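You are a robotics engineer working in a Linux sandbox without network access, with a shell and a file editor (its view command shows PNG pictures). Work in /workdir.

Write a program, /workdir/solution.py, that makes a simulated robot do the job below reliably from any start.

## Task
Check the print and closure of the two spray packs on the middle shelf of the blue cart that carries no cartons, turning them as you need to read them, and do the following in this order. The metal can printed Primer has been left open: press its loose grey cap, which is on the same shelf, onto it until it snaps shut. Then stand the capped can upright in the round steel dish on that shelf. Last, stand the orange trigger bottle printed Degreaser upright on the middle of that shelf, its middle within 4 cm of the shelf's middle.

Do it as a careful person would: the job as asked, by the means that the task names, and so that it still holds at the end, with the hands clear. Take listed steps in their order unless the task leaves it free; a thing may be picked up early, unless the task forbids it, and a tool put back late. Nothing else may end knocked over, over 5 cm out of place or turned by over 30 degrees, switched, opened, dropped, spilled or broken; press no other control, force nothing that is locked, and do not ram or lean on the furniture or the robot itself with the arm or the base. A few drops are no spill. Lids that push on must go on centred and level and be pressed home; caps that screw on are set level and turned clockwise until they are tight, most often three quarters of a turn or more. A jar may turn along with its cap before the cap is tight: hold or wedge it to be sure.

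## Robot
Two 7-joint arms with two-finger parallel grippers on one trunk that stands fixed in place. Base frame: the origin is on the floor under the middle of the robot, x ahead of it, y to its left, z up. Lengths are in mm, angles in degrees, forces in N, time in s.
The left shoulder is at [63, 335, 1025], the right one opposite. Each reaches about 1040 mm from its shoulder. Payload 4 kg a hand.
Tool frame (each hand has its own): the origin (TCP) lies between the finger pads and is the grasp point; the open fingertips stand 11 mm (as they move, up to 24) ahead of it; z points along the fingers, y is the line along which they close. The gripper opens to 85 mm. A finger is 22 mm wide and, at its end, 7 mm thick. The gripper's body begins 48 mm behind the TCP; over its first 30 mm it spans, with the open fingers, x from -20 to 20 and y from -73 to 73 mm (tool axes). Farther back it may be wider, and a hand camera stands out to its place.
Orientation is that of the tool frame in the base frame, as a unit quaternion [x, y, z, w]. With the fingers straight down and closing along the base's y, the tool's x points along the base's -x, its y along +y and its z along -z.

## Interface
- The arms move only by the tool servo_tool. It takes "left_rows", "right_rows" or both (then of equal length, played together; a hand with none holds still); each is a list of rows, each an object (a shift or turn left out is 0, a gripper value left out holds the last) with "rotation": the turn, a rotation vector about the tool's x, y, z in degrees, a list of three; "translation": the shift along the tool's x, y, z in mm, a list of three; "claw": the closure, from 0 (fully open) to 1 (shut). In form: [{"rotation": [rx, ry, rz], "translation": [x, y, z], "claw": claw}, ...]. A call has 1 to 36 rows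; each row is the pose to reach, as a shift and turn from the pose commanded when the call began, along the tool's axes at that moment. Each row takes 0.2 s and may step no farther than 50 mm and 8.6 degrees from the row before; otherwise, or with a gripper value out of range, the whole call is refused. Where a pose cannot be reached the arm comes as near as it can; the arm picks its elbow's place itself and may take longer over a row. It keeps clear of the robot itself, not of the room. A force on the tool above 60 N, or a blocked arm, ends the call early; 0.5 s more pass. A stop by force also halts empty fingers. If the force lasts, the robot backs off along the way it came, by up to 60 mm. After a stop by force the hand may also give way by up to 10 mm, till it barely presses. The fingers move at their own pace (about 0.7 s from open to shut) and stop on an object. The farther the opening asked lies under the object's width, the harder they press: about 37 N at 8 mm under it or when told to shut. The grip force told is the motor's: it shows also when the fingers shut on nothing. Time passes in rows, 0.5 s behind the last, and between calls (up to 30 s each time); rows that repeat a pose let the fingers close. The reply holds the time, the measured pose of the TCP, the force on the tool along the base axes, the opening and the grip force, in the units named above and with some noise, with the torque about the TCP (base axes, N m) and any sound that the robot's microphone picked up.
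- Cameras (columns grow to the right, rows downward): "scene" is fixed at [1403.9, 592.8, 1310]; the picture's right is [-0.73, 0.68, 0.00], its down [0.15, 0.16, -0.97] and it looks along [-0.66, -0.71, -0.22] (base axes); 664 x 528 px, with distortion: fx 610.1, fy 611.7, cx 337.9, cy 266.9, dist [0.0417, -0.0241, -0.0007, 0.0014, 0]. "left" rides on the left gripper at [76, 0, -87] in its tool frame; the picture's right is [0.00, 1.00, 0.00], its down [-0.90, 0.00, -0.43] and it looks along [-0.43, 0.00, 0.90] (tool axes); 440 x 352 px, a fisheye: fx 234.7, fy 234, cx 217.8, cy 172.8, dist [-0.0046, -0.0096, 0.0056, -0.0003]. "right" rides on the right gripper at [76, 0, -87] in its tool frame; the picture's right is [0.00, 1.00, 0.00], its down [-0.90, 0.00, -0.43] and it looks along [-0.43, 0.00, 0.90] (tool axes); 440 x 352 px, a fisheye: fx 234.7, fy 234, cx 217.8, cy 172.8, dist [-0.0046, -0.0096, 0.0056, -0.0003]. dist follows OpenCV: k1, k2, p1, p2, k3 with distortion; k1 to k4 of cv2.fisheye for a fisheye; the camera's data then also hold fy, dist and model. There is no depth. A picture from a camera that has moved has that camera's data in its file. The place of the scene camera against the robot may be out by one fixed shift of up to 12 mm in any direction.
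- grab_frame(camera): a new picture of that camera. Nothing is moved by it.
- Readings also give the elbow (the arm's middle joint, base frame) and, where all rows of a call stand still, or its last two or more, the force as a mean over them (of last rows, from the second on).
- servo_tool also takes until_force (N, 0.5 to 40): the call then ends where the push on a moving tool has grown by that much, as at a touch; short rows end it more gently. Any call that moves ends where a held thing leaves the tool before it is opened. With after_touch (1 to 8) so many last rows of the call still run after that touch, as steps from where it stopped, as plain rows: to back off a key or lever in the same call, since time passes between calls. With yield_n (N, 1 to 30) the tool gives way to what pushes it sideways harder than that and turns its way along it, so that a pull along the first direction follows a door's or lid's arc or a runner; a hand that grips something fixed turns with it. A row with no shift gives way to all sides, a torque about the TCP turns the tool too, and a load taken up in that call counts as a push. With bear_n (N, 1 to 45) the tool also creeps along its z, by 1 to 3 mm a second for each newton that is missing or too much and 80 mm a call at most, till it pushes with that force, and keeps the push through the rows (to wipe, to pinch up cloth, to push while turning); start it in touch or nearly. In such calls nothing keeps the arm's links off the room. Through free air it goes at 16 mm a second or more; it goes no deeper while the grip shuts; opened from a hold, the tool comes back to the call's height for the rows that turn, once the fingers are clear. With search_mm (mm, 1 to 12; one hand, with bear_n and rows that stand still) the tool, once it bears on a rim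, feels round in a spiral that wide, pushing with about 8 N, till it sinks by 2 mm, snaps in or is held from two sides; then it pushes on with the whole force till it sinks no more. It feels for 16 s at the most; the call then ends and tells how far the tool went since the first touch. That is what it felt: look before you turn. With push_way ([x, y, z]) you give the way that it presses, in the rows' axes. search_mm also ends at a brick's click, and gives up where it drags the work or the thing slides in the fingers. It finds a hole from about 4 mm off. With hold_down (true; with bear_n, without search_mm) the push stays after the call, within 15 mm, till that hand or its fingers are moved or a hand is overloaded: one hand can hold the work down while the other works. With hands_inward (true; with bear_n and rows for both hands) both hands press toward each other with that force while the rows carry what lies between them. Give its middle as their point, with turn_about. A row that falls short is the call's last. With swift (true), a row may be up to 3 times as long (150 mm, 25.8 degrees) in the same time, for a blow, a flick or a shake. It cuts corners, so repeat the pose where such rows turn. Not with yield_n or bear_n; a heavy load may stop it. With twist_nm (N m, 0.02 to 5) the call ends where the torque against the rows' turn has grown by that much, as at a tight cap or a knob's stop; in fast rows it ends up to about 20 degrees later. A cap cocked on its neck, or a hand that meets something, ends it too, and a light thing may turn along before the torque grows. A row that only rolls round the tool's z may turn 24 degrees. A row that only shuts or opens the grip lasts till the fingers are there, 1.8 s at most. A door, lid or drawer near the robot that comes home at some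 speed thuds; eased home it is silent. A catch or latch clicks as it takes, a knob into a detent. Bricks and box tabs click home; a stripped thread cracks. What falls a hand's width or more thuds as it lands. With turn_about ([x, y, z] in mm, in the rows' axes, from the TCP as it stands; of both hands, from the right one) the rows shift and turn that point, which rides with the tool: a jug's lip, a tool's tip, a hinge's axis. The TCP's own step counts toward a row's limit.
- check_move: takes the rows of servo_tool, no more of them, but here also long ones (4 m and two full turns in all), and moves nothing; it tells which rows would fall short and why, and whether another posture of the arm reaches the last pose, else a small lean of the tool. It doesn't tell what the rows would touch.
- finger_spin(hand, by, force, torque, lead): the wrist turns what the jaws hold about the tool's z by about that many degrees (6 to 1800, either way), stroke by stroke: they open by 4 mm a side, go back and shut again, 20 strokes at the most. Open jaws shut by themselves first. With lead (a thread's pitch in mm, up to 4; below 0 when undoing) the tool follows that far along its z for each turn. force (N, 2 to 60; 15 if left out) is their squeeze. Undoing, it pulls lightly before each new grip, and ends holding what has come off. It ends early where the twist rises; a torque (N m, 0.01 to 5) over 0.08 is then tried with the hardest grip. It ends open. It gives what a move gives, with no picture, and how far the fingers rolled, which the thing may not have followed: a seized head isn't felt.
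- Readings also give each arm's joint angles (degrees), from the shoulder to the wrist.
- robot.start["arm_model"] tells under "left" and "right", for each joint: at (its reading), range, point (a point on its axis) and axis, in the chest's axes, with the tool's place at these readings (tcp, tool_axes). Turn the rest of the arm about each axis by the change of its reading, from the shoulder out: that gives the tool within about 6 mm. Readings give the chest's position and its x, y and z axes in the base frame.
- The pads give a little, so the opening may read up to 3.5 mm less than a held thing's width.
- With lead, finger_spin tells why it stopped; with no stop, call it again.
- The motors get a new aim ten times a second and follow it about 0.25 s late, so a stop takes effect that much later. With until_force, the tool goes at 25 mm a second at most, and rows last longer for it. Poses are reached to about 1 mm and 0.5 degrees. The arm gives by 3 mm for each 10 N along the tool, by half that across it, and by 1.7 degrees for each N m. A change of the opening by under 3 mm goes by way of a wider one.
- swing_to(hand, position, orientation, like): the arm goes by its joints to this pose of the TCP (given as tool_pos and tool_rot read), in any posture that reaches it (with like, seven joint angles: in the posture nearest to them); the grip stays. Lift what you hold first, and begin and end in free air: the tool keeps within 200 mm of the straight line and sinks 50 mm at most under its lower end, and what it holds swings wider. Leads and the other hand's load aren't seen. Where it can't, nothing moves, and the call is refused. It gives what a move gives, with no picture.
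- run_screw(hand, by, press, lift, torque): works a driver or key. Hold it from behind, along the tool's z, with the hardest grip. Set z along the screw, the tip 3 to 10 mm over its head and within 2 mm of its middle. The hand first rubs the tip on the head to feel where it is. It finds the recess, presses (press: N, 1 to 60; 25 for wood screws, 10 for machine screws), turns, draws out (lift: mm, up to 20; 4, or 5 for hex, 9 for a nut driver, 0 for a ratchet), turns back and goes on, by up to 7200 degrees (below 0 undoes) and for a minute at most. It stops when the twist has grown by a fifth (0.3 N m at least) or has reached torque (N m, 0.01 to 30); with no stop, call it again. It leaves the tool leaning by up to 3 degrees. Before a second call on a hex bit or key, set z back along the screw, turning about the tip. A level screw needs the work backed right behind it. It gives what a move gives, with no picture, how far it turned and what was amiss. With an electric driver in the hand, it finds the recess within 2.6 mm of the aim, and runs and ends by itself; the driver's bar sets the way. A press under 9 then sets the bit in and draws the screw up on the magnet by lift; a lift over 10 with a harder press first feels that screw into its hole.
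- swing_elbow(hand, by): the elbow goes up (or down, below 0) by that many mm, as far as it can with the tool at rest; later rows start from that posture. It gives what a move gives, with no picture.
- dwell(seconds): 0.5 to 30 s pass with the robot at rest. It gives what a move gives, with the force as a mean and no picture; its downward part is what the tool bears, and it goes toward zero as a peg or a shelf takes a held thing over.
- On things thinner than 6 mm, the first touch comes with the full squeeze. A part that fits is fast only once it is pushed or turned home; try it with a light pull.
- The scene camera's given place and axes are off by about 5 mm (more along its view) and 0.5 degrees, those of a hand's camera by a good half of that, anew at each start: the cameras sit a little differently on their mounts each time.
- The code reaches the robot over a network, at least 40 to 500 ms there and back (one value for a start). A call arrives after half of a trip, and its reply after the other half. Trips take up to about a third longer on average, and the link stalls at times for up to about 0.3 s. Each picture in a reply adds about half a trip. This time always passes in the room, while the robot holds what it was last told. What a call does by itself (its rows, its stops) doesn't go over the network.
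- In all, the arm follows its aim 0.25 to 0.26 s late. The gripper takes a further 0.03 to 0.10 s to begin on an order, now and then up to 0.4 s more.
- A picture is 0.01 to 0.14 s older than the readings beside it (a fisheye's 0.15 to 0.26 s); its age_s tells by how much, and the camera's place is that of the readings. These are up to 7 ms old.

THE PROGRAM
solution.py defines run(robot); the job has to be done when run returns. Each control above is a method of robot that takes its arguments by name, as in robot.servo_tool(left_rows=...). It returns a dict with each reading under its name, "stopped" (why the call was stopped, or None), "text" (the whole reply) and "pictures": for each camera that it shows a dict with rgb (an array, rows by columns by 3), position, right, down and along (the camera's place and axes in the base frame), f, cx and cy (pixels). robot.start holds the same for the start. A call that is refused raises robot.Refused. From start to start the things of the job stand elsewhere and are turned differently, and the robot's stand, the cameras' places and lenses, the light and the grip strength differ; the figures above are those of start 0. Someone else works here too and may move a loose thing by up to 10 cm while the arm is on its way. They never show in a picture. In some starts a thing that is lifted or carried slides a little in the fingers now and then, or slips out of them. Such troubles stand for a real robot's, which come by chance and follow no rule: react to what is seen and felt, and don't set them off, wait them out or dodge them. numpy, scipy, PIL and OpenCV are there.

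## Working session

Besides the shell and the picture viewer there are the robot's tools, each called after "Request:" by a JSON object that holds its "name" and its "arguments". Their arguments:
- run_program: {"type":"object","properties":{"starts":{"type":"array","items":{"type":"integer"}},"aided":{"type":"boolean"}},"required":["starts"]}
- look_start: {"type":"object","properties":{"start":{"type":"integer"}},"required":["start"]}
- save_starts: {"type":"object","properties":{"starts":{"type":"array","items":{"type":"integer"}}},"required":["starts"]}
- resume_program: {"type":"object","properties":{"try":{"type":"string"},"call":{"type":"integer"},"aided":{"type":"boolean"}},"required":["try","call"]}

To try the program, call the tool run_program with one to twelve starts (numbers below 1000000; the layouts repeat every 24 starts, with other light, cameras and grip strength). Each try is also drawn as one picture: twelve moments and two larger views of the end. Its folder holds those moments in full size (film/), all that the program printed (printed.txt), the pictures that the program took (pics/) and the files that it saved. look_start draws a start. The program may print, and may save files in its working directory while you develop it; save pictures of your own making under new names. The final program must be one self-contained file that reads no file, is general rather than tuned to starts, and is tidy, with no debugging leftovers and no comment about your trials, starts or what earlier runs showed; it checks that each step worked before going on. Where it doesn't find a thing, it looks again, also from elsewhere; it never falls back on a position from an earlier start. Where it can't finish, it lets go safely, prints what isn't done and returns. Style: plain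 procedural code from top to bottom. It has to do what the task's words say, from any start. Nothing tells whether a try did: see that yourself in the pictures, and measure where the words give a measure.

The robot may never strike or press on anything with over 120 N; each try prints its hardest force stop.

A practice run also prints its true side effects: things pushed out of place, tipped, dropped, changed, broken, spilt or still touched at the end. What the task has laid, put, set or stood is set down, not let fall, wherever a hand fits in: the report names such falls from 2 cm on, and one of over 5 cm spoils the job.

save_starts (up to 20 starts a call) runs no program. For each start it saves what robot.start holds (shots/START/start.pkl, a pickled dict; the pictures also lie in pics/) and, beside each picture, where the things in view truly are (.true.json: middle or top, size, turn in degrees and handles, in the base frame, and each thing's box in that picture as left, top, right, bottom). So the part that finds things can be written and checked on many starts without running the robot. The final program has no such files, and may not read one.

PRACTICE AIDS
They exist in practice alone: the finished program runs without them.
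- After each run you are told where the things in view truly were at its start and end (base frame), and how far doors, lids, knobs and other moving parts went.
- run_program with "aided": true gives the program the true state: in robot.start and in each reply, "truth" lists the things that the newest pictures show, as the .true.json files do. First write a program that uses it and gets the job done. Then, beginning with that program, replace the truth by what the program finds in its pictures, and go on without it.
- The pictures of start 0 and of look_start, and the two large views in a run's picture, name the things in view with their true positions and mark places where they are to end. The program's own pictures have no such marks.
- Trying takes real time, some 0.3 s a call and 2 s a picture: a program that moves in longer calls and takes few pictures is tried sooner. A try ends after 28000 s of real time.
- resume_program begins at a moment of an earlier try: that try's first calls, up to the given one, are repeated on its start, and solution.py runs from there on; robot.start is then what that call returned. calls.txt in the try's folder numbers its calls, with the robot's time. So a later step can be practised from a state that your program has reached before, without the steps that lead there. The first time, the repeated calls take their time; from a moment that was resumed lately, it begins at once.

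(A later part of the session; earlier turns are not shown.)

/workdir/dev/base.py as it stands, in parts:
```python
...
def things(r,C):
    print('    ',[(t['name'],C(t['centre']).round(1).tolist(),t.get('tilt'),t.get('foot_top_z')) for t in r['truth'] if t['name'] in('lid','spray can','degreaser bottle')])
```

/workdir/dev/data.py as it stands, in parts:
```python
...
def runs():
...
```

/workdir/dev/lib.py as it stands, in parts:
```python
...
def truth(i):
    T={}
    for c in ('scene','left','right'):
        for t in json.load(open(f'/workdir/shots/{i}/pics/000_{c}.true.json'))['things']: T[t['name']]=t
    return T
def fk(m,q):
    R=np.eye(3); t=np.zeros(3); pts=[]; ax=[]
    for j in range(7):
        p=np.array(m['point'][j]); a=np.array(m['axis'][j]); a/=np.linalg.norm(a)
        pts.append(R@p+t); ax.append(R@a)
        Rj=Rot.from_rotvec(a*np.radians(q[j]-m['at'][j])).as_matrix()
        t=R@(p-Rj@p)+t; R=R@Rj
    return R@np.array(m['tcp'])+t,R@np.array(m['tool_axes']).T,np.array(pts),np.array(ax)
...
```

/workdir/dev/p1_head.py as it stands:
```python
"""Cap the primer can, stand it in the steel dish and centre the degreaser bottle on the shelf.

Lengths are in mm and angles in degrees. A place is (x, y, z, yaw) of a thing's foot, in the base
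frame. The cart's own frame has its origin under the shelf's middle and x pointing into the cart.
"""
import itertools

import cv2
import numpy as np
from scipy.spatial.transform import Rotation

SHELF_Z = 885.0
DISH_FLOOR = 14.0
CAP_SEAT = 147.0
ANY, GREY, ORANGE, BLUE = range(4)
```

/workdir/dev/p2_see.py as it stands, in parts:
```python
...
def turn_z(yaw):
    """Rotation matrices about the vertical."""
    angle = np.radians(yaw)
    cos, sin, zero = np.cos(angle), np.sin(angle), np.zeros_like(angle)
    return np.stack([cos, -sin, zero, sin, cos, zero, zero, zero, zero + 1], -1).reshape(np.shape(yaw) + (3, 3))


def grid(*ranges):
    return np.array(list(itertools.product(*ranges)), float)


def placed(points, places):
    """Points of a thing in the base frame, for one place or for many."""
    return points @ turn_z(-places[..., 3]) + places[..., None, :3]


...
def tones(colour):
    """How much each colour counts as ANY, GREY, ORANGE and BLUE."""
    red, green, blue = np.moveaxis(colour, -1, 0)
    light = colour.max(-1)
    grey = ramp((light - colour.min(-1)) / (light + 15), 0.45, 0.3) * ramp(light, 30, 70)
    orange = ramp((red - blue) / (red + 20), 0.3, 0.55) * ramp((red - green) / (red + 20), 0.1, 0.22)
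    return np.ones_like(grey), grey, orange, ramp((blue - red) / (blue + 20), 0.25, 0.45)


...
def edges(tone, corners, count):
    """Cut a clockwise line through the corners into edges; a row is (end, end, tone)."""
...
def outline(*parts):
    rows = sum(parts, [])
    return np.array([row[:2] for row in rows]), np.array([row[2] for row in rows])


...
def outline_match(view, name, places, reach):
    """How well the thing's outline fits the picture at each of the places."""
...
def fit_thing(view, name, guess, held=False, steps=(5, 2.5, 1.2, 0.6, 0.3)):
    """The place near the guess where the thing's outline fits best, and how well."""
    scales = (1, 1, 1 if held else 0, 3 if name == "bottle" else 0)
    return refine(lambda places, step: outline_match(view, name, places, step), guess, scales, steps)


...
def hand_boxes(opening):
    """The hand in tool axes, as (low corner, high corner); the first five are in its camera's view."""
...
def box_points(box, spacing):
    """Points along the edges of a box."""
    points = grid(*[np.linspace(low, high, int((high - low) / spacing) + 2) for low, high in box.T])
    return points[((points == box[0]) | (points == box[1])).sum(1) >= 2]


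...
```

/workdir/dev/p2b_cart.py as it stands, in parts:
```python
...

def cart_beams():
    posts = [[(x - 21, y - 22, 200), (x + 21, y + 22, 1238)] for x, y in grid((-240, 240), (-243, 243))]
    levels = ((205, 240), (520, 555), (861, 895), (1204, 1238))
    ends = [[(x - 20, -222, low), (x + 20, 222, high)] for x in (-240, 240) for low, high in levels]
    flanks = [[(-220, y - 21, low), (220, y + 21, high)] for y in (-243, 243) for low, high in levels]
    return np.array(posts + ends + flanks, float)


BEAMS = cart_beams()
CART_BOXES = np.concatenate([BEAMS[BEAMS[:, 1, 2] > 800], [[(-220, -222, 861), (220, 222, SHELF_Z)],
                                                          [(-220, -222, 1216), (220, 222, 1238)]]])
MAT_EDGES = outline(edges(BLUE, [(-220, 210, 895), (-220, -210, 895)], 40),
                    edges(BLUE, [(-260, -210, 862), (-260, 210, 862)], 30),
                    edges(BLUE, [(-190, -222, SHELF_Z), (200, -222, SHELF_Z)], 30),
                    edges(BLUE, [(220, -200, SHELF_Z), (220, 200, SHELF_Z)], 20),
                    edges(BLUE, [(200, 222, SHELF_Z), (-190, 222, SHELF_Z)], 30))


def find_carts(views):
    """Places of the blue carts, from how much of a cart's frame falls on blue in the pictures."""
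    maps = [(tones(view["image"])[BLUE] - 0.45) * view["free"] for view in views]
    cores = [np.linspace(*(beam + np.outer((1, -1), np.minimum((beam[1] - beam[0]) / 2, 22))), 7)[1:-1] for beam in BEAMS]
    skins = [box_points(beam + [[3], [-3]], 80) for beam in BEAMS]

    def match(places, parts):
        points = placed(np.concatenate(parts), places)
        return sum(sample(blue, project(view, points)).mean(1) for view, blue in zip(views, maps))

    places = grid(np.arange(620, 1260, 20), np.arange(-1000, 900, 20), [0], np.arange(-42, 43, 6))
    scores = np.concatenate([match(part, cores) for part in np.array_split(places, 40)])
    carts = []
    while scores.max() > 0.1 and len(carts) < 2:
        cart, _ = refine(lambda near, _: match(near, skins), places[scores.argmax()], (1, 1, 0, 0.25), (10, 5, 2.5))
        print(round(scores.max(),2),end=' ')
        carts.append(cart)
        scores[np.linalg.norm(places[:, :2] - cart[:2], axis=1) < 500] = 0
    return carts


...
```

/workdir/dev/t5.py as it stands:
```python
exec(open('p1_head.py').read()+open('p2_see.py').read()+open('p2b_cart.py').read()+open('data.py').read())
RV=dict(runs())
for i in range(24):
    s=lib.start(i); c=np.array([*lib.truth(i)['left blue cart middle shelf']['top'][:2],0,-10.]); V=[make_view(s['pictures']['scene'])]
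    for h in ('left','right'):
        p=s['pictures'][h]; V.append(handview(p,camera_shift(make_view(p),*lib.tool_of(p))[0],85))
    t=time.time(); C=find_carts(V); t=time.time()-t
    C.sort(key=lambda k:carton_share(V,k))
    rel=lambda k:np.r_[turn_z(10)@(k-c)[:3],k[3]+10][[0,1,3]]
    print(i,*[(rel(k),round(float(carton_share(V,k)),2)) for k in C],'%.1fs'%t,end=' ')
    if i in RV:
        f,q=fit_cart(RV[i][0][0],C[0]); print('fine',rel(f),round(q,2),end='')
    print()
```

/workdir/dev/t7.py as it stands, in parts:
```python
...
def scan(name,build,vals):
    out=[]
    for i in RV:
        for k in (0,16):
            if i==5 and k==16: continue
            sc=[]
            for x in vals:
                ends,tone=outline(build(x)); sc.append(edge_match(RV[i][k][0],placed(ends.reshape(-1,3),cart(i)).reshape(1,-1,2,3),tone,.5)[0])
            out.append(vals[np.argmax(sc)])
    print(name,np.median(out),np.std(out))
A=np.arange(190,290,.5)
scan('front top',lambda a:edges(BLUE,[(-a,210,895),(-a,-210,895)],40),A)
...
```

```bash
cd /workdir/dev; sed -i 's|ramp((blue - red) / (blue + 20), 0.25, 0.45)|ramp((blue - red) / (blue + 80), 0.2, 0.4)|' p2_see.py; python3 - <<'E'
s=open('t7.py').read()
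a=s.index("A=np.arange")
s=s[:a]+'''A=np.arange(210,290,.5)
scan('front top',lambda a:edges(BLUE,[(-a,210,895),(-a,-210,895)],40),A)
scan('front low',lambda a:edges(BLUE,[(-a,-210,862),(-a,210,862)],40),A)
scan('right',lambda a:edges(BLUE,[(-190,-a,885),(200,-a,885)],40),A)
scan('left',lambda a:edges(BLUE,[(200,a,885),(-190,a,885)],40),A)
scan('right out',lambda a:edges(BLUE,[(200,-a,895),(-150,-a,895)],40),A)
scan('left out',lambda a:edges(BLUE,[(-150,a,895),(200,a,895)],40),A)
scan('back',lambda a:edges(BLUE,[(a,-200,885),(a,200,885)],40),A)
scan('post l',lambda a:edges(BLUE,[(-220,a,1040),(-220,a,930)],40),A)
scan('post r',lambda a:edges(BLUE,[(-220,-a,930),(-220,-a,1040)],40),A)
scan('bpost l',lambda a:edges(BLUE,[(260,a,1040),(260,a,930)],40),A)
scan('bpost r',lambda a:edges(BLUE,[(260,-a,930),(260,-a,1040)],40),A)
'''
s=s.replace("for k in (0,16):","for k in (0,):")
open('t7.py','w').write(s)
E
python3 t7.py
```

```text
front top 223.25 1.0889278621143317
front low 257.0 1.0206207261596576
right 239.75 1.8689717910004835
left 248.25 2.336307628146031
right out 267.5 1.7360555546666383
left out 269.5 2.3990015284141304
back 230.5 6.467332439954582
post l 228.0 17.236508411572867
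post r 224.25 27.74095823667396
bpost l 270.0 5.904917912685626
bpost r 226.75 2.6483747636784503
```

```bash
cd /workdir/dev; python3 - <<'E'
s=open('p2b_cart.py').read()
a=s.index('def cart_beams'); b=s.index('def find_carts')
s=s[:a]+'''def cart_beams():
    levels = ((205, 240), (520, 555), (861, 895), (1204, 1238))
    posts = [[(x - 21, y - 23, 200), (x + 21, y + 23, 1238)] for x, y in grid((-241, 241), (-246, 246))]
    ends = [[(x - 19, -223, low), (x + 19, 223, high)] for x in (-241, 241) for low, high in levels]
    flanks = [[(-220, y - 16, low), (220, y + 16, high)] for y in (-253, 253) for low, high in levels]
    return np.array(posts + ends + flanks, float)


BEAMS = cart_beams()
CART_BOXES = np.concatenate([BEAMS[BEAMS[:, 1, 2] > 800], [[(-222, -237, 861), (222, 237, SHELF_Z)],
                                                          [(-222, -237, 1216), (222, 237, 1238)]]])
RAIL_EDGES = outline(*[edges(BLUE, line, 24) for line in (
    [(-223, 210, 895), (-223, -210, 895)], [(-257, -210, 862), (-257, 210, 862)],
    [(-190, -240, 885), (200, -240, 885)], [(200, -267.5, 895), (-150, -267.5, 895)],
    [(200, 248, 885), (-190, 248, 885)], [(-150, 269.5, 895), (200, 269.5, 895)],
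    [(230, -200, 885), (230, 200, 885)])])


'''+s[b:].replace('MAT_EDGES','RAIL_EDGES').replace("        print(round(scores.max(),2),end=' ')\n","")
open('p2b_cart.py','w').write(s)
E
python3 t5.py | cut -c1-170
cat > t8.py <<'E'
exec(open('p1_head.py').read()+open('p2_see.py').read()+open('p2b_cart.py').read()+open('data.py').read())
def search(view,name,cart,avoid):
    spots=placed(grid(np.arange(-190,195,9),np.arange(-205,210,9),[SHELF_Z]),cart)
    spots=spots[[all(np.hypot(*(s-a[:3])[:2])>r for a,r in avoid) for s in spots]]
    yaws=np.arange(0,360,45) if name=='bottle' else [0]
    places=np.array([[*s,y] for y in yaws for s in spots])
    scores=np.concatenate([outline_match(view,name,part,5) for part in np.array_split(places,len(yaws))])
    fits=[]
    for _ in range(4):
        g=places[scores.argmax()]; fits.append(fit_thing(view,name,g)+(scores.max(),)); scores[np.linalg.norm((places-g)*[1,1,0,.2],axis=1)<25]=0
    return max(fits,key=lambda f:f[1])
R={}
for i,V in runs():
    cart=np.array([*lib.truth(i)['left blue cart middle shelf']['top'][:2],0,-10.])
    for k,names in ((0,('bottle','open can','capped can','dish','cap')),(16,('bottle','dish','cap'))):
        if i==5 and k>0: continue
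        v,K=V[k]
        for n in names:
            key=n.split()[-1]; others=[(K[o],55 if 'dish' not in(o,key) else 0 if 'can' in (o,key) else 95) for o in K if o!=key and not(o=='cap' and k)]
            t=time.time(); f,s,c=search(v,n,cart,others); t=time.time()-t; f2,s2,c2=search(v,n,cart,others+[(K[key],45)])
            R.setdefault((k,n),[]).append([np.hypot(*(f-K[key])[:2]),s*100,c*100,s2*100,c2*100,t])
for k,a in R.items(): a=np.array(a); print(k,'min',a.min(0),'max',a.max(0))
E
python3 t8.py
```

```text
0 (array([-7.5, -9.4, -0.8]), 0.01) (array([  17.5, -654.9,    0.5]), 0.63) 1.3s 
1 (array([ -5.5, -12.1,  -0.1]), 0.01) (array([  13. , -663.8,   -0.8]), 0.56) 1.3s 
2 (array([ 0.2, -1. ,  0.5]), 0.01) (array([  24.8, -659.2,   -0.1]), 0.59) 1.7s fine [-0.4  2.1  1. ] 0.64
3 (array([-7.8,  1.2,  1.8]), 0.01) (array([   9.5, -658.4,   -0.1]), 0.59) 1.9s fine [0.  0.  0.2] 0.66
4 (array([-1.4, -6.3, -0.8]), 0.01) (array([  26.1, -666.6,    0.5]), 0.48) 1.5s fine [-0.4 -1.1  1.3] 0.62
5 (array([ -5.1, -14.1,  -3.2]), 0.01) (array([  37.9, -661.5,    0.5]), 0.79) 1.7s fine [-1.1 -1.3  0.5] 0.64
6 (array([-8. ,  2.1,  3. ]), 0.01) (array([  29.6, -671.6,    1.5]), 0.6) 1.7s 
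7 (array([-5. , -9. , -0.8]), 0.01) (array([  17.5, -654.9,    0.9]), 0.43) 1.6s fine [-0.7 -1.2  0.5] 0.68
8 (array([-4.3, -4.3,  0.5]), 0.01) (array([  20.6, -649.8,    1.5]), 0.38) 1.6s fine [-1.1 -0.5  0.8] 0.69
9 (array([-3.2,  4. ,  2.8]), 0.01) (array([  19.7, -644.4,   -2. ]), 0.41) 1.8s fine [-2.   0.5  0.6] 0.61
10 (array([ 1.6, -8.9,  3. ]), 0.01) (array([  22.8, -690.5,   -3.2]), 0.73) 1.9s fine [0.1 2.9 0.5] 0.63
11 (array([-3.5, -8.7, -0.1]), 0.01) (array([  34.8, -542.7,   -5.8]), 0.53) 1.9s 
12 (array([-10.3,   0.7,   0.5]), 0.01) (array([  21.1, -666.5,    0.9]), 0.62) 1.8s 
13 (array([-10.2, -14. ,  -1. ]), 0.01) (array([  17.2, -659. ,    0.5]), 0.4) 1.7s fine [0.3 1.9 1.2] 0.64
14 (array([-4.3,  1.3,  1.8]), 0.01) (array([  29.5, -665.5,    0.5]), 0.76) 1.8s 
15 (array([-1.3, -6.8, -0.1]), 0.01) (array([  18.1, -678.7,   -2. ]), 0.52) 1.8s fine [1.  1.2 0.5] 0.61
16 (array([7.5, 0.8, 2.4]), 0.01) (array([  21.1, -667. ,   -0.8]), 0.73) 1.6s 
17 (array([ 1. , -5.4,  1.5]), 0.01) (array([  29. , -668.1,   -0.1]), 0.71) 1.6s fine [-2.1  1.   0.6] 0.67
18 (array([-1. , -3.2,  1.1]), 0.01) (array([  26.5, -648.3,    0.5]), 0.67) 1.6s fine [-0.4 -3.1  0.7] 0.63
19 (array([-2.3, -1.4, -0.8]), 0.01) (array([  28.9, -653.4,    1.1]), 0.68) 1.5s 
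20 (array([-10.1, -17.5,  -1.4]), 0.01) (array([  17.5, -677.8,   -2.6]), 0.63) 1.5s 
21 (array([-3.2,  3.5,  0.9]), 0.01) (array([  23.7, -667. ,   -0.8]), 0.78) 1.5s 
22 (array([-4.7, -2.3, -0.1]), 0.01) (array([  24.2, -670. ,   -2.6]), 0.71) 1.8s 
23 (array([ -3.6, -11.3,  -0.8]), 0.01) (array([  26.7, -658.4,    1.5]), 0.69) 1.8s 
(0, 'bottle') min [ 0.7 53.6 50.3 38.5 45.   1.2] max [ 7.8 61.8 65.5 60.8 53.4  2. ]
(0, 'open can') min [ 0.6 56.  47.6 33.6 37.8  0.2] max [ 4.4 65.7 56.  38.  42.4  0.4]
(0, 'capped can') min [ 0.5 35.5 38.1 35.4 39.   0.3] max [398.3  45.5  45.9  44.4  46.3   0.4]
(0, 'dish') min [ 0.8 46.9 34.4 28.3 30.2  0.1] max [ 4.  75.7 71.6 39.1 41.   0.2]
(0, 'cap') min [ 0.1 61.6 66.8 42.7 50.2  0.1] max [ 4.6 78.2 77.1 54.  57.2  0.2]
(16, 'bottle') min [ 1.2 53.8 51.3 41.3 45.2  1.4] max [ 7.7 60.7 62.2 58.1 59.6  2.1]
(16, 'dish') min [ 0.3 30.4 27.1 22.4 19.9  0.1] max [19.5 63.1 58.8 55.9 32.1  0.2]
(16, 'cap') min [149.8  33.   32.3  33.   32.3   0.1] max [389.5  44.6  42.8  44.6  42.8   0.2]
```

```bash
cd /workdir/dev; cat > p3_plan.py <<'E'

# ---------------------------------------------------------------- room and reach
# A spot is (x, y, z, yaw, pitch) of the TCP, with the camera up and the fingers closing sideways.

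BODIES = {  # upright cylinders: offset along the thing, radius, bottom, top
    "cap": [(0, 33, 0, 51)],
    "open can": [(0, 33, 0, 152), (0, 23, 152, 166), (0, 7, 166, 178)],
    "capped can": [(0, 33, 0, 198)],
    "dish": [(0, 75, 0, 42)],
    "bottle": [(-15, 26, 0, 100), (15, 26, 0, 100), (0, 28, 100, 120), (0, 19, 120, 135), (0, 14, 135, 190),
               (-26, 15, 180, 220), (0, 15, 190, 225), (25, 15, 195, 225), (46, 12, 200, 225), (42, 5, 155, 200)],
}
SIDE = {"left": 1, "right": -1}
UPPER_ARM, FOREARM, HAND = 420.8, 314.4, 309.5


def body_points(cylinders):
    angles = np.radians(np.arange(0, 360, 22.5))
    return np.array([(offset + radius * np.cos(angle), radius * np.sin(angle), height)
                     for offset, radius, bottom, top in cylinders
                     for height in np.linspace(bottom, top, int((top - bottom) / 40) + 2) for angle in angles])


def spot_axes(spots):
    return Rotation.from_euler("ZY", spots[..., 3:], degrees=True).as_matrix() @ [[0, 0, 1], [0, -1, 0], [1, 0, 0]]


def backed(spot, distance):
    """The spot drawn back along the fingers."""
    return spot - distance * np.r_[spot_axes(spot)[:, 2], 0, 0]


def raised(spot, height):
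    return spot + [0, 0, height, 0, 0]


def between(corners, step, turn):
    """Spots along straight lines through the corners, without the first."""
    lines = []
    for start, end in zip(corners[:-1], corners[1:]):
        count = max(np.linalg.norm((end - start)[:3]) / step, np.linalg.norm((end - start)[3:]) / turn)
        lines.append(np.linspace(start, end, int(count) + 2)[1:])
    return np.concatenate(lines)


def unit(vectors):
    return vectors / np.linalg.norm(vectors, axis=-1, keepdims=True)


def arm_links(hand, spots):
    """The wrist's distance from the shoulder, and the directions of upper arm and forearm with the elbow up."""
    wrist = spots[:, :3] - HAND * spot_axes(spots)[:, :, 2] - [60, 335 * SIDE[hand], 1025]
    span = np.linalg.norm(wrist, axis=1, keepdims=True)
    ahead = wrist / span
    up = unit([0, 0, 1] - ahead * ahead[:, 2:])
    outward = 0.94 * up + 0.34 * SIDE[hand] * np.cross(up, ahead)
    cos = np.clip((UPPER_ARM ** 2 + span ** 2 - FOREARM ** 2) / (2 * UPPER_ARM * span), -1, 1)
    upper = unit(cos * ahead + np.sqrt(1 - cos ** 2) * outward)
    return span[:, 0], upper, unit(wrist - UPPER_ARM * upper)


def joint_angles(hand, spot):
    """A posture for the spot from which the whole shelf can be reached without turning the wrist over."""
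    _, (upper,), (fore,) = arm_links(hand, spot[None])
    shoulder = np.arctan(upper[1] / upper[0]), np.sign(upper[0]) * np.arccos(upper[2])
    frame = Rotation.from_euler("ZY", shoulder)
    fore = frame.inv().apply(fore)
    elbow = np.arctan2(fore[1], fore[0]), np.arccos(fore[2])
    frame = frame * Rotation.from_euler("ZY", elbow)
    roll, bend, twist = (frame.inv() * Rotation.from_matrix(spot_axes(spot) * [-1, -1, 1])).as_euler("ZYZ")
    wrist = roll % (2 * np.pi) - np.pi, -bend, twist % (2 * np.pi) - np.pi
    side = SIDE[hand]
    return np.degrees(np.r_[shoulder, elbow, wrist]) * [-side, 1, side, 1, side, 1, side]


def reach_gaps(hand, spots):
    """How far the arm stays from full stretch, from full fold and from its wrist's limit."""
    span, _, fore = arm_links(hand, spots)
    bend = np.degrees(np.arccos(np.clip((fore * spot_axes(spots)[:, :, 2]).sum(1), -1, 1)))
    return np.array([730 - span.max(), (span.min() - 260) / 2, 116 - bend.max()])


def room_gaps(points, carts, things):
    """The least distance from the points to each part of the carts and of the things."""
    gaps = []
    for cart in carts:
        local = (points - cart[:3]) @ turn_z(cart[3])
        for low, high in CART_BOXES:
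            outside = np.maximum(low - local, local - high)
            gaps.append((np.linalg.norm(np.maximum(outside, 0), axis=1) + np.minimum(outside.max(1), 0)).min())
    for cylinders, place in things:
        local = (points - place[:3]) @ turn_z(place[3])
        for offset, radius, bottom, top in cylinders:
            sideways = np.hypot(local[:, 0] - offset, local[:, 1]) - radius
            gaps.append(np.maximum(sideways, np.maximum(bottom - local[:, 2], local[:, 2] - top)).min())
    return np.array(gaps)


def swept(points, spots):
    """Points that ride with the tool, at each of the spots."""
    return (points @ np.swapaxes(spot_axes(spots), 1, 2) + spots[:, None, :3]).reshape(-1, 3)


def hand_points(opening):
    return np.concatenate([box_points(box, 16) for box in hand_boxes(opening)])

E
cat > t9.py <<'E'
exec(''.join(open(f).read() for f in ('p1_head.py','p2_see.py','p2b_cart.py','p3_plan.py','data.py')))
HP=hand_points(85)
def sim(m,q0,q1,carts):
    best=[]; 
    for t in np.linspace(0,1,25):
        p,R,pts,_=lib.fk(m,q0+(q1-q0)*t); p=p+[0,0,1025]; best.append((room_gaps(HP@R.T+p,carts,[]).min(),t,p))
    P=np.array([b[2] for b in best]); d=unit(P[-1]-P[0]); dev=np.linalg.norm(np.cross(P-P[0],d),axis=1).max()
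    g=min(best,key=lambda b:b[0]); return '%4.0f@%.1f dev%3.0f dip%3.0f'%(g[0],g[1],dev,min(P[0,2],P[-1,2])-P[:,2].min())
def cartspot(c,u,v,z,yaw,pitch): return np.r_[placed(np.array([[u,v,z]],float),c)[0],c[3]+yaw,pitch]
for i in range(24):
    s=lib.start(i); c=np.array([*lib.truth(i)['left blue cart middle shelf']['top'][:2],0,-10.]); carts=[c,np.r_[placed(np.array([[22.,-660,0]]),c)[0],-10]]
    out=[]
    for h in ('left','right'):
        q=np.array(s[h+'_joint angles']); m=s['arm_model'][h]; q1=q.copy(); q1[0]=-55
        home=np.array([60+424,SIDE[h]*(335+424),1320,45*SIDE[h],-15.])
        out+=[h[0],'park',sim(m,q,q1,carts),'look',sim(m,q,joint_angles(h,cartspot(c,-330,0,1045,0,25)),carts),'home',sim(m,q,joint_angles(h,home),carts)]
    print(i,c[:2],*out)
print(joint_angles(h,home),q)
E
python3 t9.py
```

```text
0 [884. -42.] l park  194@0.3 dev 91 dip  0 look   65@0.7 dev227 dip  0 home   51@0.4 dev235 dip  5 r park  117@0.5 dev 92 dip  0 look   52@0.8 dev290 dip  0 home   -0@0.4 dev231 dip  5
1 [885. -24.] l park  200@0.3 dev 87 dip  0 look   58@0.7 dev236 dip  0 home   52@0.5 dev238 dip  7 r park  116@0.5 dev 94 dip  0 look   46@0.8 dev287 dip  0 home    3@0.6 dev231 dip  5
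2 [ 935. -114.] l park  237@0.3 dev110 dip  0 look   66@0.8 dev232 dip  0 home   95@0.4 dev239 dip  4 r park  170@0.4 dev 85 dip  0 look   73@0.8 dev288 dip  0 home   11@0.5 dev231 dip  5
3 [ 935. -225.] l park  228@0.2 dev128 dip  0 look   46@0.8 dev263 dip  0 home  106@0.3 dev253 dip  3 r park  199@0.2 dev305 dip  0 look  100@0.8 dev363 dip  0 home  -18@0.7 dev247 dip 33
4 [ 885. -209.] l park  212@0.2 dev115 dip  0 look   39@0.8 dev234 dip  0 home   84@0.3 dev240 dip  3 r park  232@0.3 dev170 dip  0 look   83@0.8 dev353 dip  0 home  -19@0.6 dev271 dip 35
5 [970. -42.] l park  286@0.3 dev 87 dip  0 look   79@0.8 dev213 dip  0 home  123@0.4 dev233 dip  5 r park  179@0.5 dev102 dip  0 look   59@0.8 dev302 dip  0 home   30@0.6 dev236 dip  4
6 [935.  24.] l park  255@0.0 dev345 dip  0 look   90@0.8 dev301 dip  0 home   32@0.5 dev248 dip 33 r park  127@0.5 dev110 dip  0 look   41@0.8 dev306 dip  0 home   11@0.5 dev239 dip  4
7 [814. -42.] l park  160@0.3 dev 73 dip  0 look   52@0.6 dev218 dip  0 home   11@0.3 dev227 dip  6 r park   33@0.6 dev103 dip  0 look   46@0.7 dev306 dip  0 home  -17@0.3 dev235 dip  4
8 [ 835. -104.] l park  144@0.3 dev102 dip  0 look   49@0.7 dev238 dip  0 home   21@0.3 dev239 dip  4 r park   87@0.4 dev 84 dip  0 look   56@0.7 dev293 dip  0 home  -18@0.4 dev228 dip  5
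9 [825.   8.] l park  170@0.4 dev 81 dip  0 look   41@0.6 dev235 dip  0 home    9@0.5 dev231 dip  7 r park   29@0.5 dev103 dip  0 look   37@0.8 dev301 dip  0 home  -15@0.3 dev238 dip  4
10 [ 935. -206.] l park  259@0.2 dev108 dip  0 look   47@0.8 dev239 dip  0 home  123@0.3 dev240 dip  4 r park  210@0.5 dev 74 dip  0 look   84@0.7 dev270 dip  0 home    5@0.6 dev224 dip  6
11 [935. -67.] l park  256@0.3 dev 94 dip  0 look   72@0.8 dev216 dip  0 home   97@0.4 dev233 dip  5 r park  167@0.3 dev 87 dip  0 look   61@0.8 dev291 dip  0 home   24@0.5 dev232 dip  5
12 [ 935. -185.] l park  250@0.3 dev 96 dip  0 look   46@0.8 dev262 dip  0 home  114@0.3 dev250 dip  7 r park  191@0.1 dev322 dip  0 look  102@0.9 dev414 dip  0 home  -19@0.6 dev253 dip 34
13 [ 835. -158.] l park  123@0.3 dev119 dip  0 look   39@0.7 dev277 dip  0 home   36@0.4 dev255 dip  5 r park  105@0.4 dev 86 dip  0 look   60@0.7 dev294 dip  0 home  -17@0.5 dev226 dip  6
14 [959. -92.] l park  277@0.3 dev 89 dip  0 look   72@0.8 dev221 dip  0 home  120@0.4 dev235 dip  5 r park  215@0.3 dev 86 dip  0 look   67@0.8 dev278 dip  0 home   18@0.6 dev226 dip  6
15 [935.  84.] l park  243@0.8 dev  2 dip  0 look   75@0.7 dev201 dip  0 home   39@0.5 dev234 dip 51 r park  117@0.5 dev109 dip  0 look   29@0.8 dev312 dip  0 home    2@0.5 dev239 dip  4
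16 [925.   8.] l park  246@0.2 dev 95 dip  0 look   80@0.6 dev205 dip  0 home   80@0.4 dev230 dip  5 r park  159@0.5 dev 89 dip  0 look   39@0.8 dev284 dip  0 home   -2@0.5 dev229 dip  5
17 [935. 108.] l park  309@0.1 dev168 dip  0 look   84@0.7 dev204 dip  0 home   59@0.5 dev255 dip 23 r park   82@0.6 dev120 dip  0 look   27@0.8 dev331 dip  0 home    3@0.5 dev249 dip  3
18 [784.  58.] l park  126@0.2 dev 79 dip  0 look   32@0.6 dev238 dip  1 home  -15@0.5 dev225 dip  6 r park  -17@0.7 dev119 dip  0 look   22@0.8 dev313 dip  0 home  -21@0.2 dev246 dip  3
19 [ 935. -124.] l park  269@0.2 dev102 dip  0 look   66@0.8 dev217 dip  0 home  110@0.4 dev232 dip  4 r park  220@0.5 dev 75 dip  0 look   63@0.8 dev293 dip  0 home   24@0.5 dev230 dip 10
20 [858. -42.] l park  202@0.3 dev 73 dip  0 look   60@0.7 dev210 dip  0 home   40@0.4 dev227 dip  6 r park  100@0.5 dev 89 dip  0 look   49@0.8 dev286 dip  0 home   -7@0.4 dev230 dip  5
21 [935. 101.] l park  287@0.2 dev 93 dip  0 look   76@0.6 dev181 dip  0 home   85@0.6 dev231 dip 10 r park  121@0.5 dev105 dip  0 look   23@0.8 dev312 dip  0 home   -1@0.5 dev237 dip  4
22 [ 935. -121.] l park  272@0.3 dev 78 dip  0 look   63@0.8 dev217 dip  0 home  112@0.4 dev232 dip  5 r park  179@0.4 dev 84 dip  0 look   74@0.8 dev284 dip  0 home   11@0.5 dev229 dip  5
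23 [923. -42.] l park  276@0.2 dev 74 dip  0 look   73@0.7 dev197 dip  0 home   95@0.4 dev225 dip  6 r park  142@0.5 dev102 dip  0 look   56@0.8 dev296 dip  0 home   17@0.6 dev234 dip  4
[ 79.1 -17.3 111.3 121.8  -8.3 -56.3  23.3] [ 34.1   6.2   0.1  72.9   0.  100.9 146. ]
```

```bash
cd /workdir/dev; python3 - <<'E'
s=open('t9.py').read()
a=s.index('for i in range(24)')
s=s[:a]+'''
from scipy.optimize import least_squares
def rest(h,az,r=430,z=1340,pitch=-5): return np.array([60+r*np.cos(np.radians(az)),335*SIDE[h]+r*np.sin(np.radians(az)),z,az,pitch])
for i in (0,3,4,6,7,9,12,13,15,17,18,21):
    s=lib.start(i); c=np.array([*lib.truth(i)['left blue cart middle shelf']['top'][:2],0,-10.]); carts=[c,np.r_[placed(np.array([[22.,-660,0]]),c)[0],-10]]
    out=[]
    for h in ('left','right'):
        q=np.array(s[h+'_joint angles']); m=s['arm_model'][h]; p,R,_,_=lib.fk(m,q); p2=p.copy(); p2[2]=1310-1025; p2[0]-=30
        def res(x):
            a,b,_,_=lib.fk(m,x); return np.r_[a-p2,300*(b-R).ravel(),.1*(x-q)]
        q=least_squares(res,q).x
        look=cartspot(c,-330,0,1045,0,25); az=np.degrees(np.arctan2(look[1]-335*SIDE[h],look[0]-60))
        qr=joint_angles(h,rest(h,az)); qh=joint_angles(h,rest(h,60*SIDE[h]))
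        out+=[h[0],'home',sim(m,q,qh,carts),'rdy',sim(m,q,qr,carts),'look',sim(m,qr,joint_angles(h,look),carts),'h-r',sim(m,qh,qr,carts)]
    print(i,*out)
    if i in(0,18): print('   ',q,qr,qh,joint_angles(h,look))
'''
open('t9.py','w').write(s)
E
python3 t9.py
```

```text
0 l home  131@0.4 dev255 dip 20 rdy  209@1.0 dev172 dip 20 look   90@0.7 dev 60 dip  0 h-r  191@0.7 dev134 dip  0 r home   62@0.6 dev252 dip 21 rdy  179@1.0 dev147 dip 21 look   68@0.8 dev 94 dip  0 h-r  119@0.5 dev140 dip  0
    [ 33.7   8.   -2.5  47.6   0.5 124.4 144.1] [ 68.5 -27.3  16.7 132.3 -38.1 -29.1  44. ] [-26.6 -27.3  16.7 132.3 -38.1 -29.1  44. ] [ 38.6  35.4 -33.9  99.6 -87.6 -76.9  54.3]
3 l home  176@0.4 dev278 dip  9 rdy  310@1.0 dev181 dip  9 look   99@0.8 dev113 dip  0 h-r  276@0.7 dev162 dip  0 r home  130@0.7 dev201 dip 29 rdy  190@1.0 dev159 dip 29 look   84@0.7 dev 62 dip  0 h-r  164@0.5 dev 94 dip  0
4 l home  154@0.3 dev262 dip 15 rdy  268@1.0 dev107 dip 15 look   93@0.8 dev100 dip  0 h-r  228@0.7 dev167 dip  0 r home   83@0.7 dev248 dip 34 rdy  154@1.0 dev171 dip 34 look   71@0.7 dev 60 dip  0 h-r  125@0.5 dev101 dip  0
6 l home  193@0.5 dev197 dip 25 rdy  231@1.0 dev133 dip 25 look  101@0.7 dev 55 dip  0 h-r  227@0.8 dev113 dip  0 r home   85@0.6 dev260 dip 16 rdy  221@1.0 dev159 dip 16 look   77@0.8 dev125 dip  0 h-r  148@0.5 dev146 dip  0
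7 l home   91@0.5 dev248 dip 24 rdy  159@1.0 dev129 dip 24 look   73@0.7 dev 58 dip  0 h-r  135@0.7 dev145 dip  0 r home   24@0.4 dev256 dip 18 rdy  141@1.0 dev133 dip 18 look   52@0.7 dev 86 dip  0 h-r   92@0.4 dev152 dip  0
9 l home   92@0.5 dev249 dip 23 rdy  151@1.0 dev150 dip 23 look   72@0.6 dev 54 dip  0 h-r  138@0.8 dev131 dip  0 r home   30@0.4 dev259 dip 18 rdy  155@1.0 dev122 dip 18 look   56@0.8 dev102 dip  0 h-r   94@0.4 dev161 dip  0
12 l home  179@0.4 dev264 dip 17 rdy  297@1.0 dev173 dip 17 look  100@0.8 dev 99 dip  0 h-r  264@0.7 dev155 dip  0 r home  138@0.7 dev194 dip 23 rdy  193@1.0 dev162 dip 23 look   82@0.7 dev 68 dip  0 h-r  159@0.6 dev103 dip  0
13 l home  102@0.4 dev274 dip 11 rdy  214@1.0 dev155 dip 11 look   83@0.8 dev 80 dip  0 h-r  172@0.7 dev166 dip  0 r home   36@0.5 dev246 dip 24 rdy  131@1.0 dev149 dip 24 look   56@0.7 dev 65 dip  0 h-r   97@0.5 dev120 dip  0
15 l home  111@0.5 dev227 dip 70 rdy  210@0.6 dev253 dip 70 look   99@0.7 dev 49 dip  0 h-r  218@0.8 dev100 dip  0 r home   79@0.6 dev260 dip 16 rdy  230@1.0 dev134 dip 16 look   77@0.8 dev152 dip  0 h-r  140@0.4 dev157 dip  0
17 l home  178@0.5 dev248 dip 34 rdy  199@0.8 dev168 dip 34 look   98@0.6 dev 48 dip  0 h-r  214@0.8 dev 94 dip  0 r home   74@0.6 dev272 dip 12 rdy  233@1.0 dev163 dip 12 look   77@0.8 dev164 dip  0 h-r  137@0.4 dev161 dip  0
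18 l home   54@0.5 dev247 dip 24 rdy  113@1.0 dev151 dip 24 look   52@0.5 dev 57 dip  0 h-r  108@0.7 dev124 dip  0 r home   27@0.3 dev268 dip 13 rdy  140@1.0 dev 83 dip 13 look   50@0.8 dev116 dip  0 h-r   64@0.4 dev180 dip  0
    [ 40.2  16.8  -2.8  35.7   1.1 127.5 137.9] [ 81.8 -27.3  16.7 132.3 -38.1 -29.1  44. ] [-26.6 -27.3  16.7 132.3 -38.1 -29.1  44. ] [ 58.4  40.8 -30.   87.6 -95.9 -88.1  55. ]
21 l home  175@0.5 dev246 dip 25 rdy  208@0.8 dev166 dip 25 look   98@0.6 dev 48 dip  0 h-r  215@0.8 dev 96 dip  0 r home   77@0.6 dev258 dip 18 rdy  232@1.0 dev119 dip 18 look   77@0.8 dev161 dip  0 h-r  138@0.4 dev160 dip  0
```

```bash
cd /workdir/dev; python3 - <<'E'
s=open('t9.py').read()
a=s.index('for i in (0,3')
s=s[:a]+'''
for i in range(24):
    s=lib.start(i); c=np.array([*lib.truth(i)['left blue cart middle shelf']['top'][:2],0,-10.]); carts=[c,np.r_[placed(np.array([[22.,-660,0]]),c)[0],-10]]
    out=[]
    for h in ('left','right'):
        q=np.array(s[h+'_joint angles']); m=s['arm_model'][h]
        look=cartspot(c,-330,0,1045,0,25); az=-25*SIDE[h]
        qr=joint_angles(h,rest(h,az,410)); qh=joint_angles(h,rest(h,60*SIDE[h],410))
        out+=[h[0],'rdy',sim(m,q,qr,carts),'look',sim(m,qr,joint_angles(h,look),carts),'h-r',sim(m,qh,qr,carts)]
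    print(i,*out, q[[0,2,4,6]] if i in (3,4,12) else '')
print(qr)
'''
open('t9.py','w').write(s)
E
python3 t9.py
```

```text
0 l rdy  193@0.5 dev155 dip  5 look   88@0.7 dev 60 dip  0 h-r  209@0.8 dev108 dip  0 r rdy  155@1.0 dev153 dip  6 look   53@0.8 dev 99 dip  0 h-r  133@0.5 dev108 dip  0 
1 l rdy  196@0.5 dev160 dip  8 look   90@0.7 dev 57 dip  0 h-r  208@0.7 dev108 dip  0 r rdy  154@1.0 dev153 dip  6 look   50@0.8 dev105 dip  0 h-r  132@0.5 dev108 dip  0 
2 l rdy  249@0.5 dev149 dip  4 look   95@0.8 dev 80 dip  0 h-r  267@0.8 dev108 dip  0 r rdy  211@1.0 dev154 dip  6 look   80@0.8 dev 84 dip  0 h-r  171@0.6 dev108 dip  0 
3 l rdy  268@0.5 dev141 dip  2 look   82@0.8 dev115 dip  0 h-r  296@0.9 dev108 dip  0 r rdy  226@0.0 dev140 dip  9 look   98@0.7 dev 63 dip  0 h-r  181@0.5 dev108 dip  0 [118.6  76.8  21.1 142.9]
4 l rdy  216@0.5 dev148 dip  4 look   72@0.8 dev104 dip  0 h-r  247@0.9 dev108 dip  0 r rdy  182@1.0 dev152 dip 24 look   82@0.7 dev 60 dip  0 h-r  139@0.5 dev108 dip  0 [ 86.8  48.8   8.7 145.2]
5 l rdy  275@0.6 dev155 dip  6 look  108@0.8 dev 69 dip  0 h-r  288@0.7 dev108 dip  0 r rdy  229@1.0 dev152 dip  5 look   77@0.8 dev111 dip  0 h-r  202@0.5 dev108 dip  0 
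6 l rdy  243@0.5 dev145 dip  7 look  105@0.7 dev 55 dip  0 h-r  246@0.8 dev108 dip  0 r rdy  190@1.0 dev150 dip  4 look   58@0.8 dev130 dip  0 h-r  164@0.5 dev108 dip  0 
7 l rdy  130@0.5 dev154 dip  7 look   64@0.6 dev 59 dip  0 h-r  151@0.8 dev108 dip  0 r rdy  109@1.0 dev152 dip  5 look   25@0.6 dev 94 dip  0 h-r   97@0.5 dev108 dip  0 
8 l rdy  155@0.5 dev152 dip  4 look   67@0.7 dev 71 dip  0 h-r  177@0.8 dev108 dip  0 r rdy  129@1.0 dev152 dip  7 look   45@0.7 dev 77 dip  0 h-r  103@0.6 dev108 dip  0 
9 l rdy  136@0.5 dev157 dip 10 look   71@0.6 dev 53 dip  0 h-r  154@0.7 dev108 dip  0 r rdy  110@1.0 dev152 dip  4 look   22@0.7 dev112 dip  0 h-r   98@0.5 dev108 dip  0 
10 l rdy  265@0.5 dev150 dip  4 look   84@0.8 dev108 dip  0 h-r  290@0.8 dev108 dip  0 r rdy  225@1.0 dev149 dip  8 look   95@0.8 dev 65 dip  0 h-r  178@0.5 dev108 dip  0 
11 l rdy  244@0.6 dev153 dip  5 look   98@0.8 dev 69 dip  0 h-r  259@0.8 dev108 dip  0 r rdy  202@1.0 dev154 dip  6 look   72@0.8 dev 97 dip  0 h-r  173@0.7 dev108 dip  0 
12 l rdy  273@0.5 dev156 dip  7 look   86@0.8 dev101 dip  0 h-r  284@0.8 dev108 dip  0 r rdy  216@0.0 dev150 dip  5 look   91@0.8 dev 69 dip  0 h-r  175@0.5 dev108 dip  0 [124.   71.9  27.  134.7]
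13 l rdy  169@0.4 dev144 dip  4 look   62@0.7 dev 85 dip  0 h-r  189@0.8 dev108 dip  0 r rdy  136@1.0 dev148 dip  8 look   56@0.7 dev 66 dip  0 h-r  104@0.5 dev108 dip  0 
14 l rdy  273@0.6 dev155 dip  5 look  101@0.8 dev 78 dip  0 h-r  285@0.8 dev108 dip  0 r rdy  229@1.0 dev150 dip  7 look   83@0.8 dev 94 dip  0 h-r  192@0.6 dev108 dip  0 
15 l rdy  208@0.6 dev236 dip 52 look  107@0.7 dev 52 dip  0 h-r  237@0.8 dev108 dip  0 r rdy  194@0.9 dev150 dip  4 look   52@0.8 dev158 dip  0 h-r  156@0.5 dev108 dip  0 
16 l rdy  222@0.5 dev152 dip  6 look  102@0.7 dev 56 dip  0 h-r  240@0.8 dev108 dip  0 r rdy  182@1.0 dev153 dip  6 look   58@0.8 dev122 dip  0 h-r  159@0.5 dev108 dip  0 
17 l rdy  222@0.7 dev152 dip 16 look  106@0.7 dev 52 dip  0 h-r  233@0.8 dev108 dip  0 r rdy  194@1.0 dev144 dip  3 look   49@0.8 dev171 dip  0 h-r  152@0.5 dev108 dip  0 
18 l rdy   86@0.5 dev150 dip  7 look   55@0.5 dev 55 dip  0 h-r  119@0.8 dev108 dip  0 r rdy   73@0.0 dev145 dip  3 look   -3@0.7 dev130 dip  0 h-r   80@0.5 dev108 dip  0 
19 l rdy  252@0.6 dev151 dip  5 look   93@0.8 dev 82 dip  0 h-r  269@0.8 dev108 dip  0 r rdy  212@1.0 dev152 dip 13 look   81@0.8 dev 81 dip  0 h-r  172@0.6 dev108 dip  0 
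20 l rdy  171@0.5 dev154 dip  7 look   80@0.7 dev 59 dip  0 h-r  187@0.8 dev108 dip  0 r rdy  136@1.0 dev153 dip  6 look   44@0.7 dev 96 dip  0 h-r  116@0.5 dev108 dip  0 
21 l rdy  223@0.6 dev149 dip 13 look  106@0.7 dev 52 dip  0 h-r  234@0.8 dev108 dip  0 r rdy  195@0.9 dev151 dip  4 look   50@0.8 dev167 dip  0 h-r  154@0.5 dev108 dip  0 
22 l rdy  257@0.6 dev157 dip  6 look   94@0.8 dev 82 dip  0 h-r  268@0.8 dev108 dip  0 r rdy  212@1.0 dev153 dip  7 look   81@0.8 dev 82 dip  0 h-r  172@0.6 dev108 dip  0 
23 l rdy  233@0.6 dev151 dip  8 look   98@0.8 dev 63 dip  0 h-r  244@0.7 dev108 dip  0 r rdy  188@1.0 dev152 dip  5 look   65@0.8 dev103 dip  0 h-r  163@0.5 dev108 dip  0 
[ 55.  -30.4  12.9 133.6 -41.9 -27.6  47. ]
```

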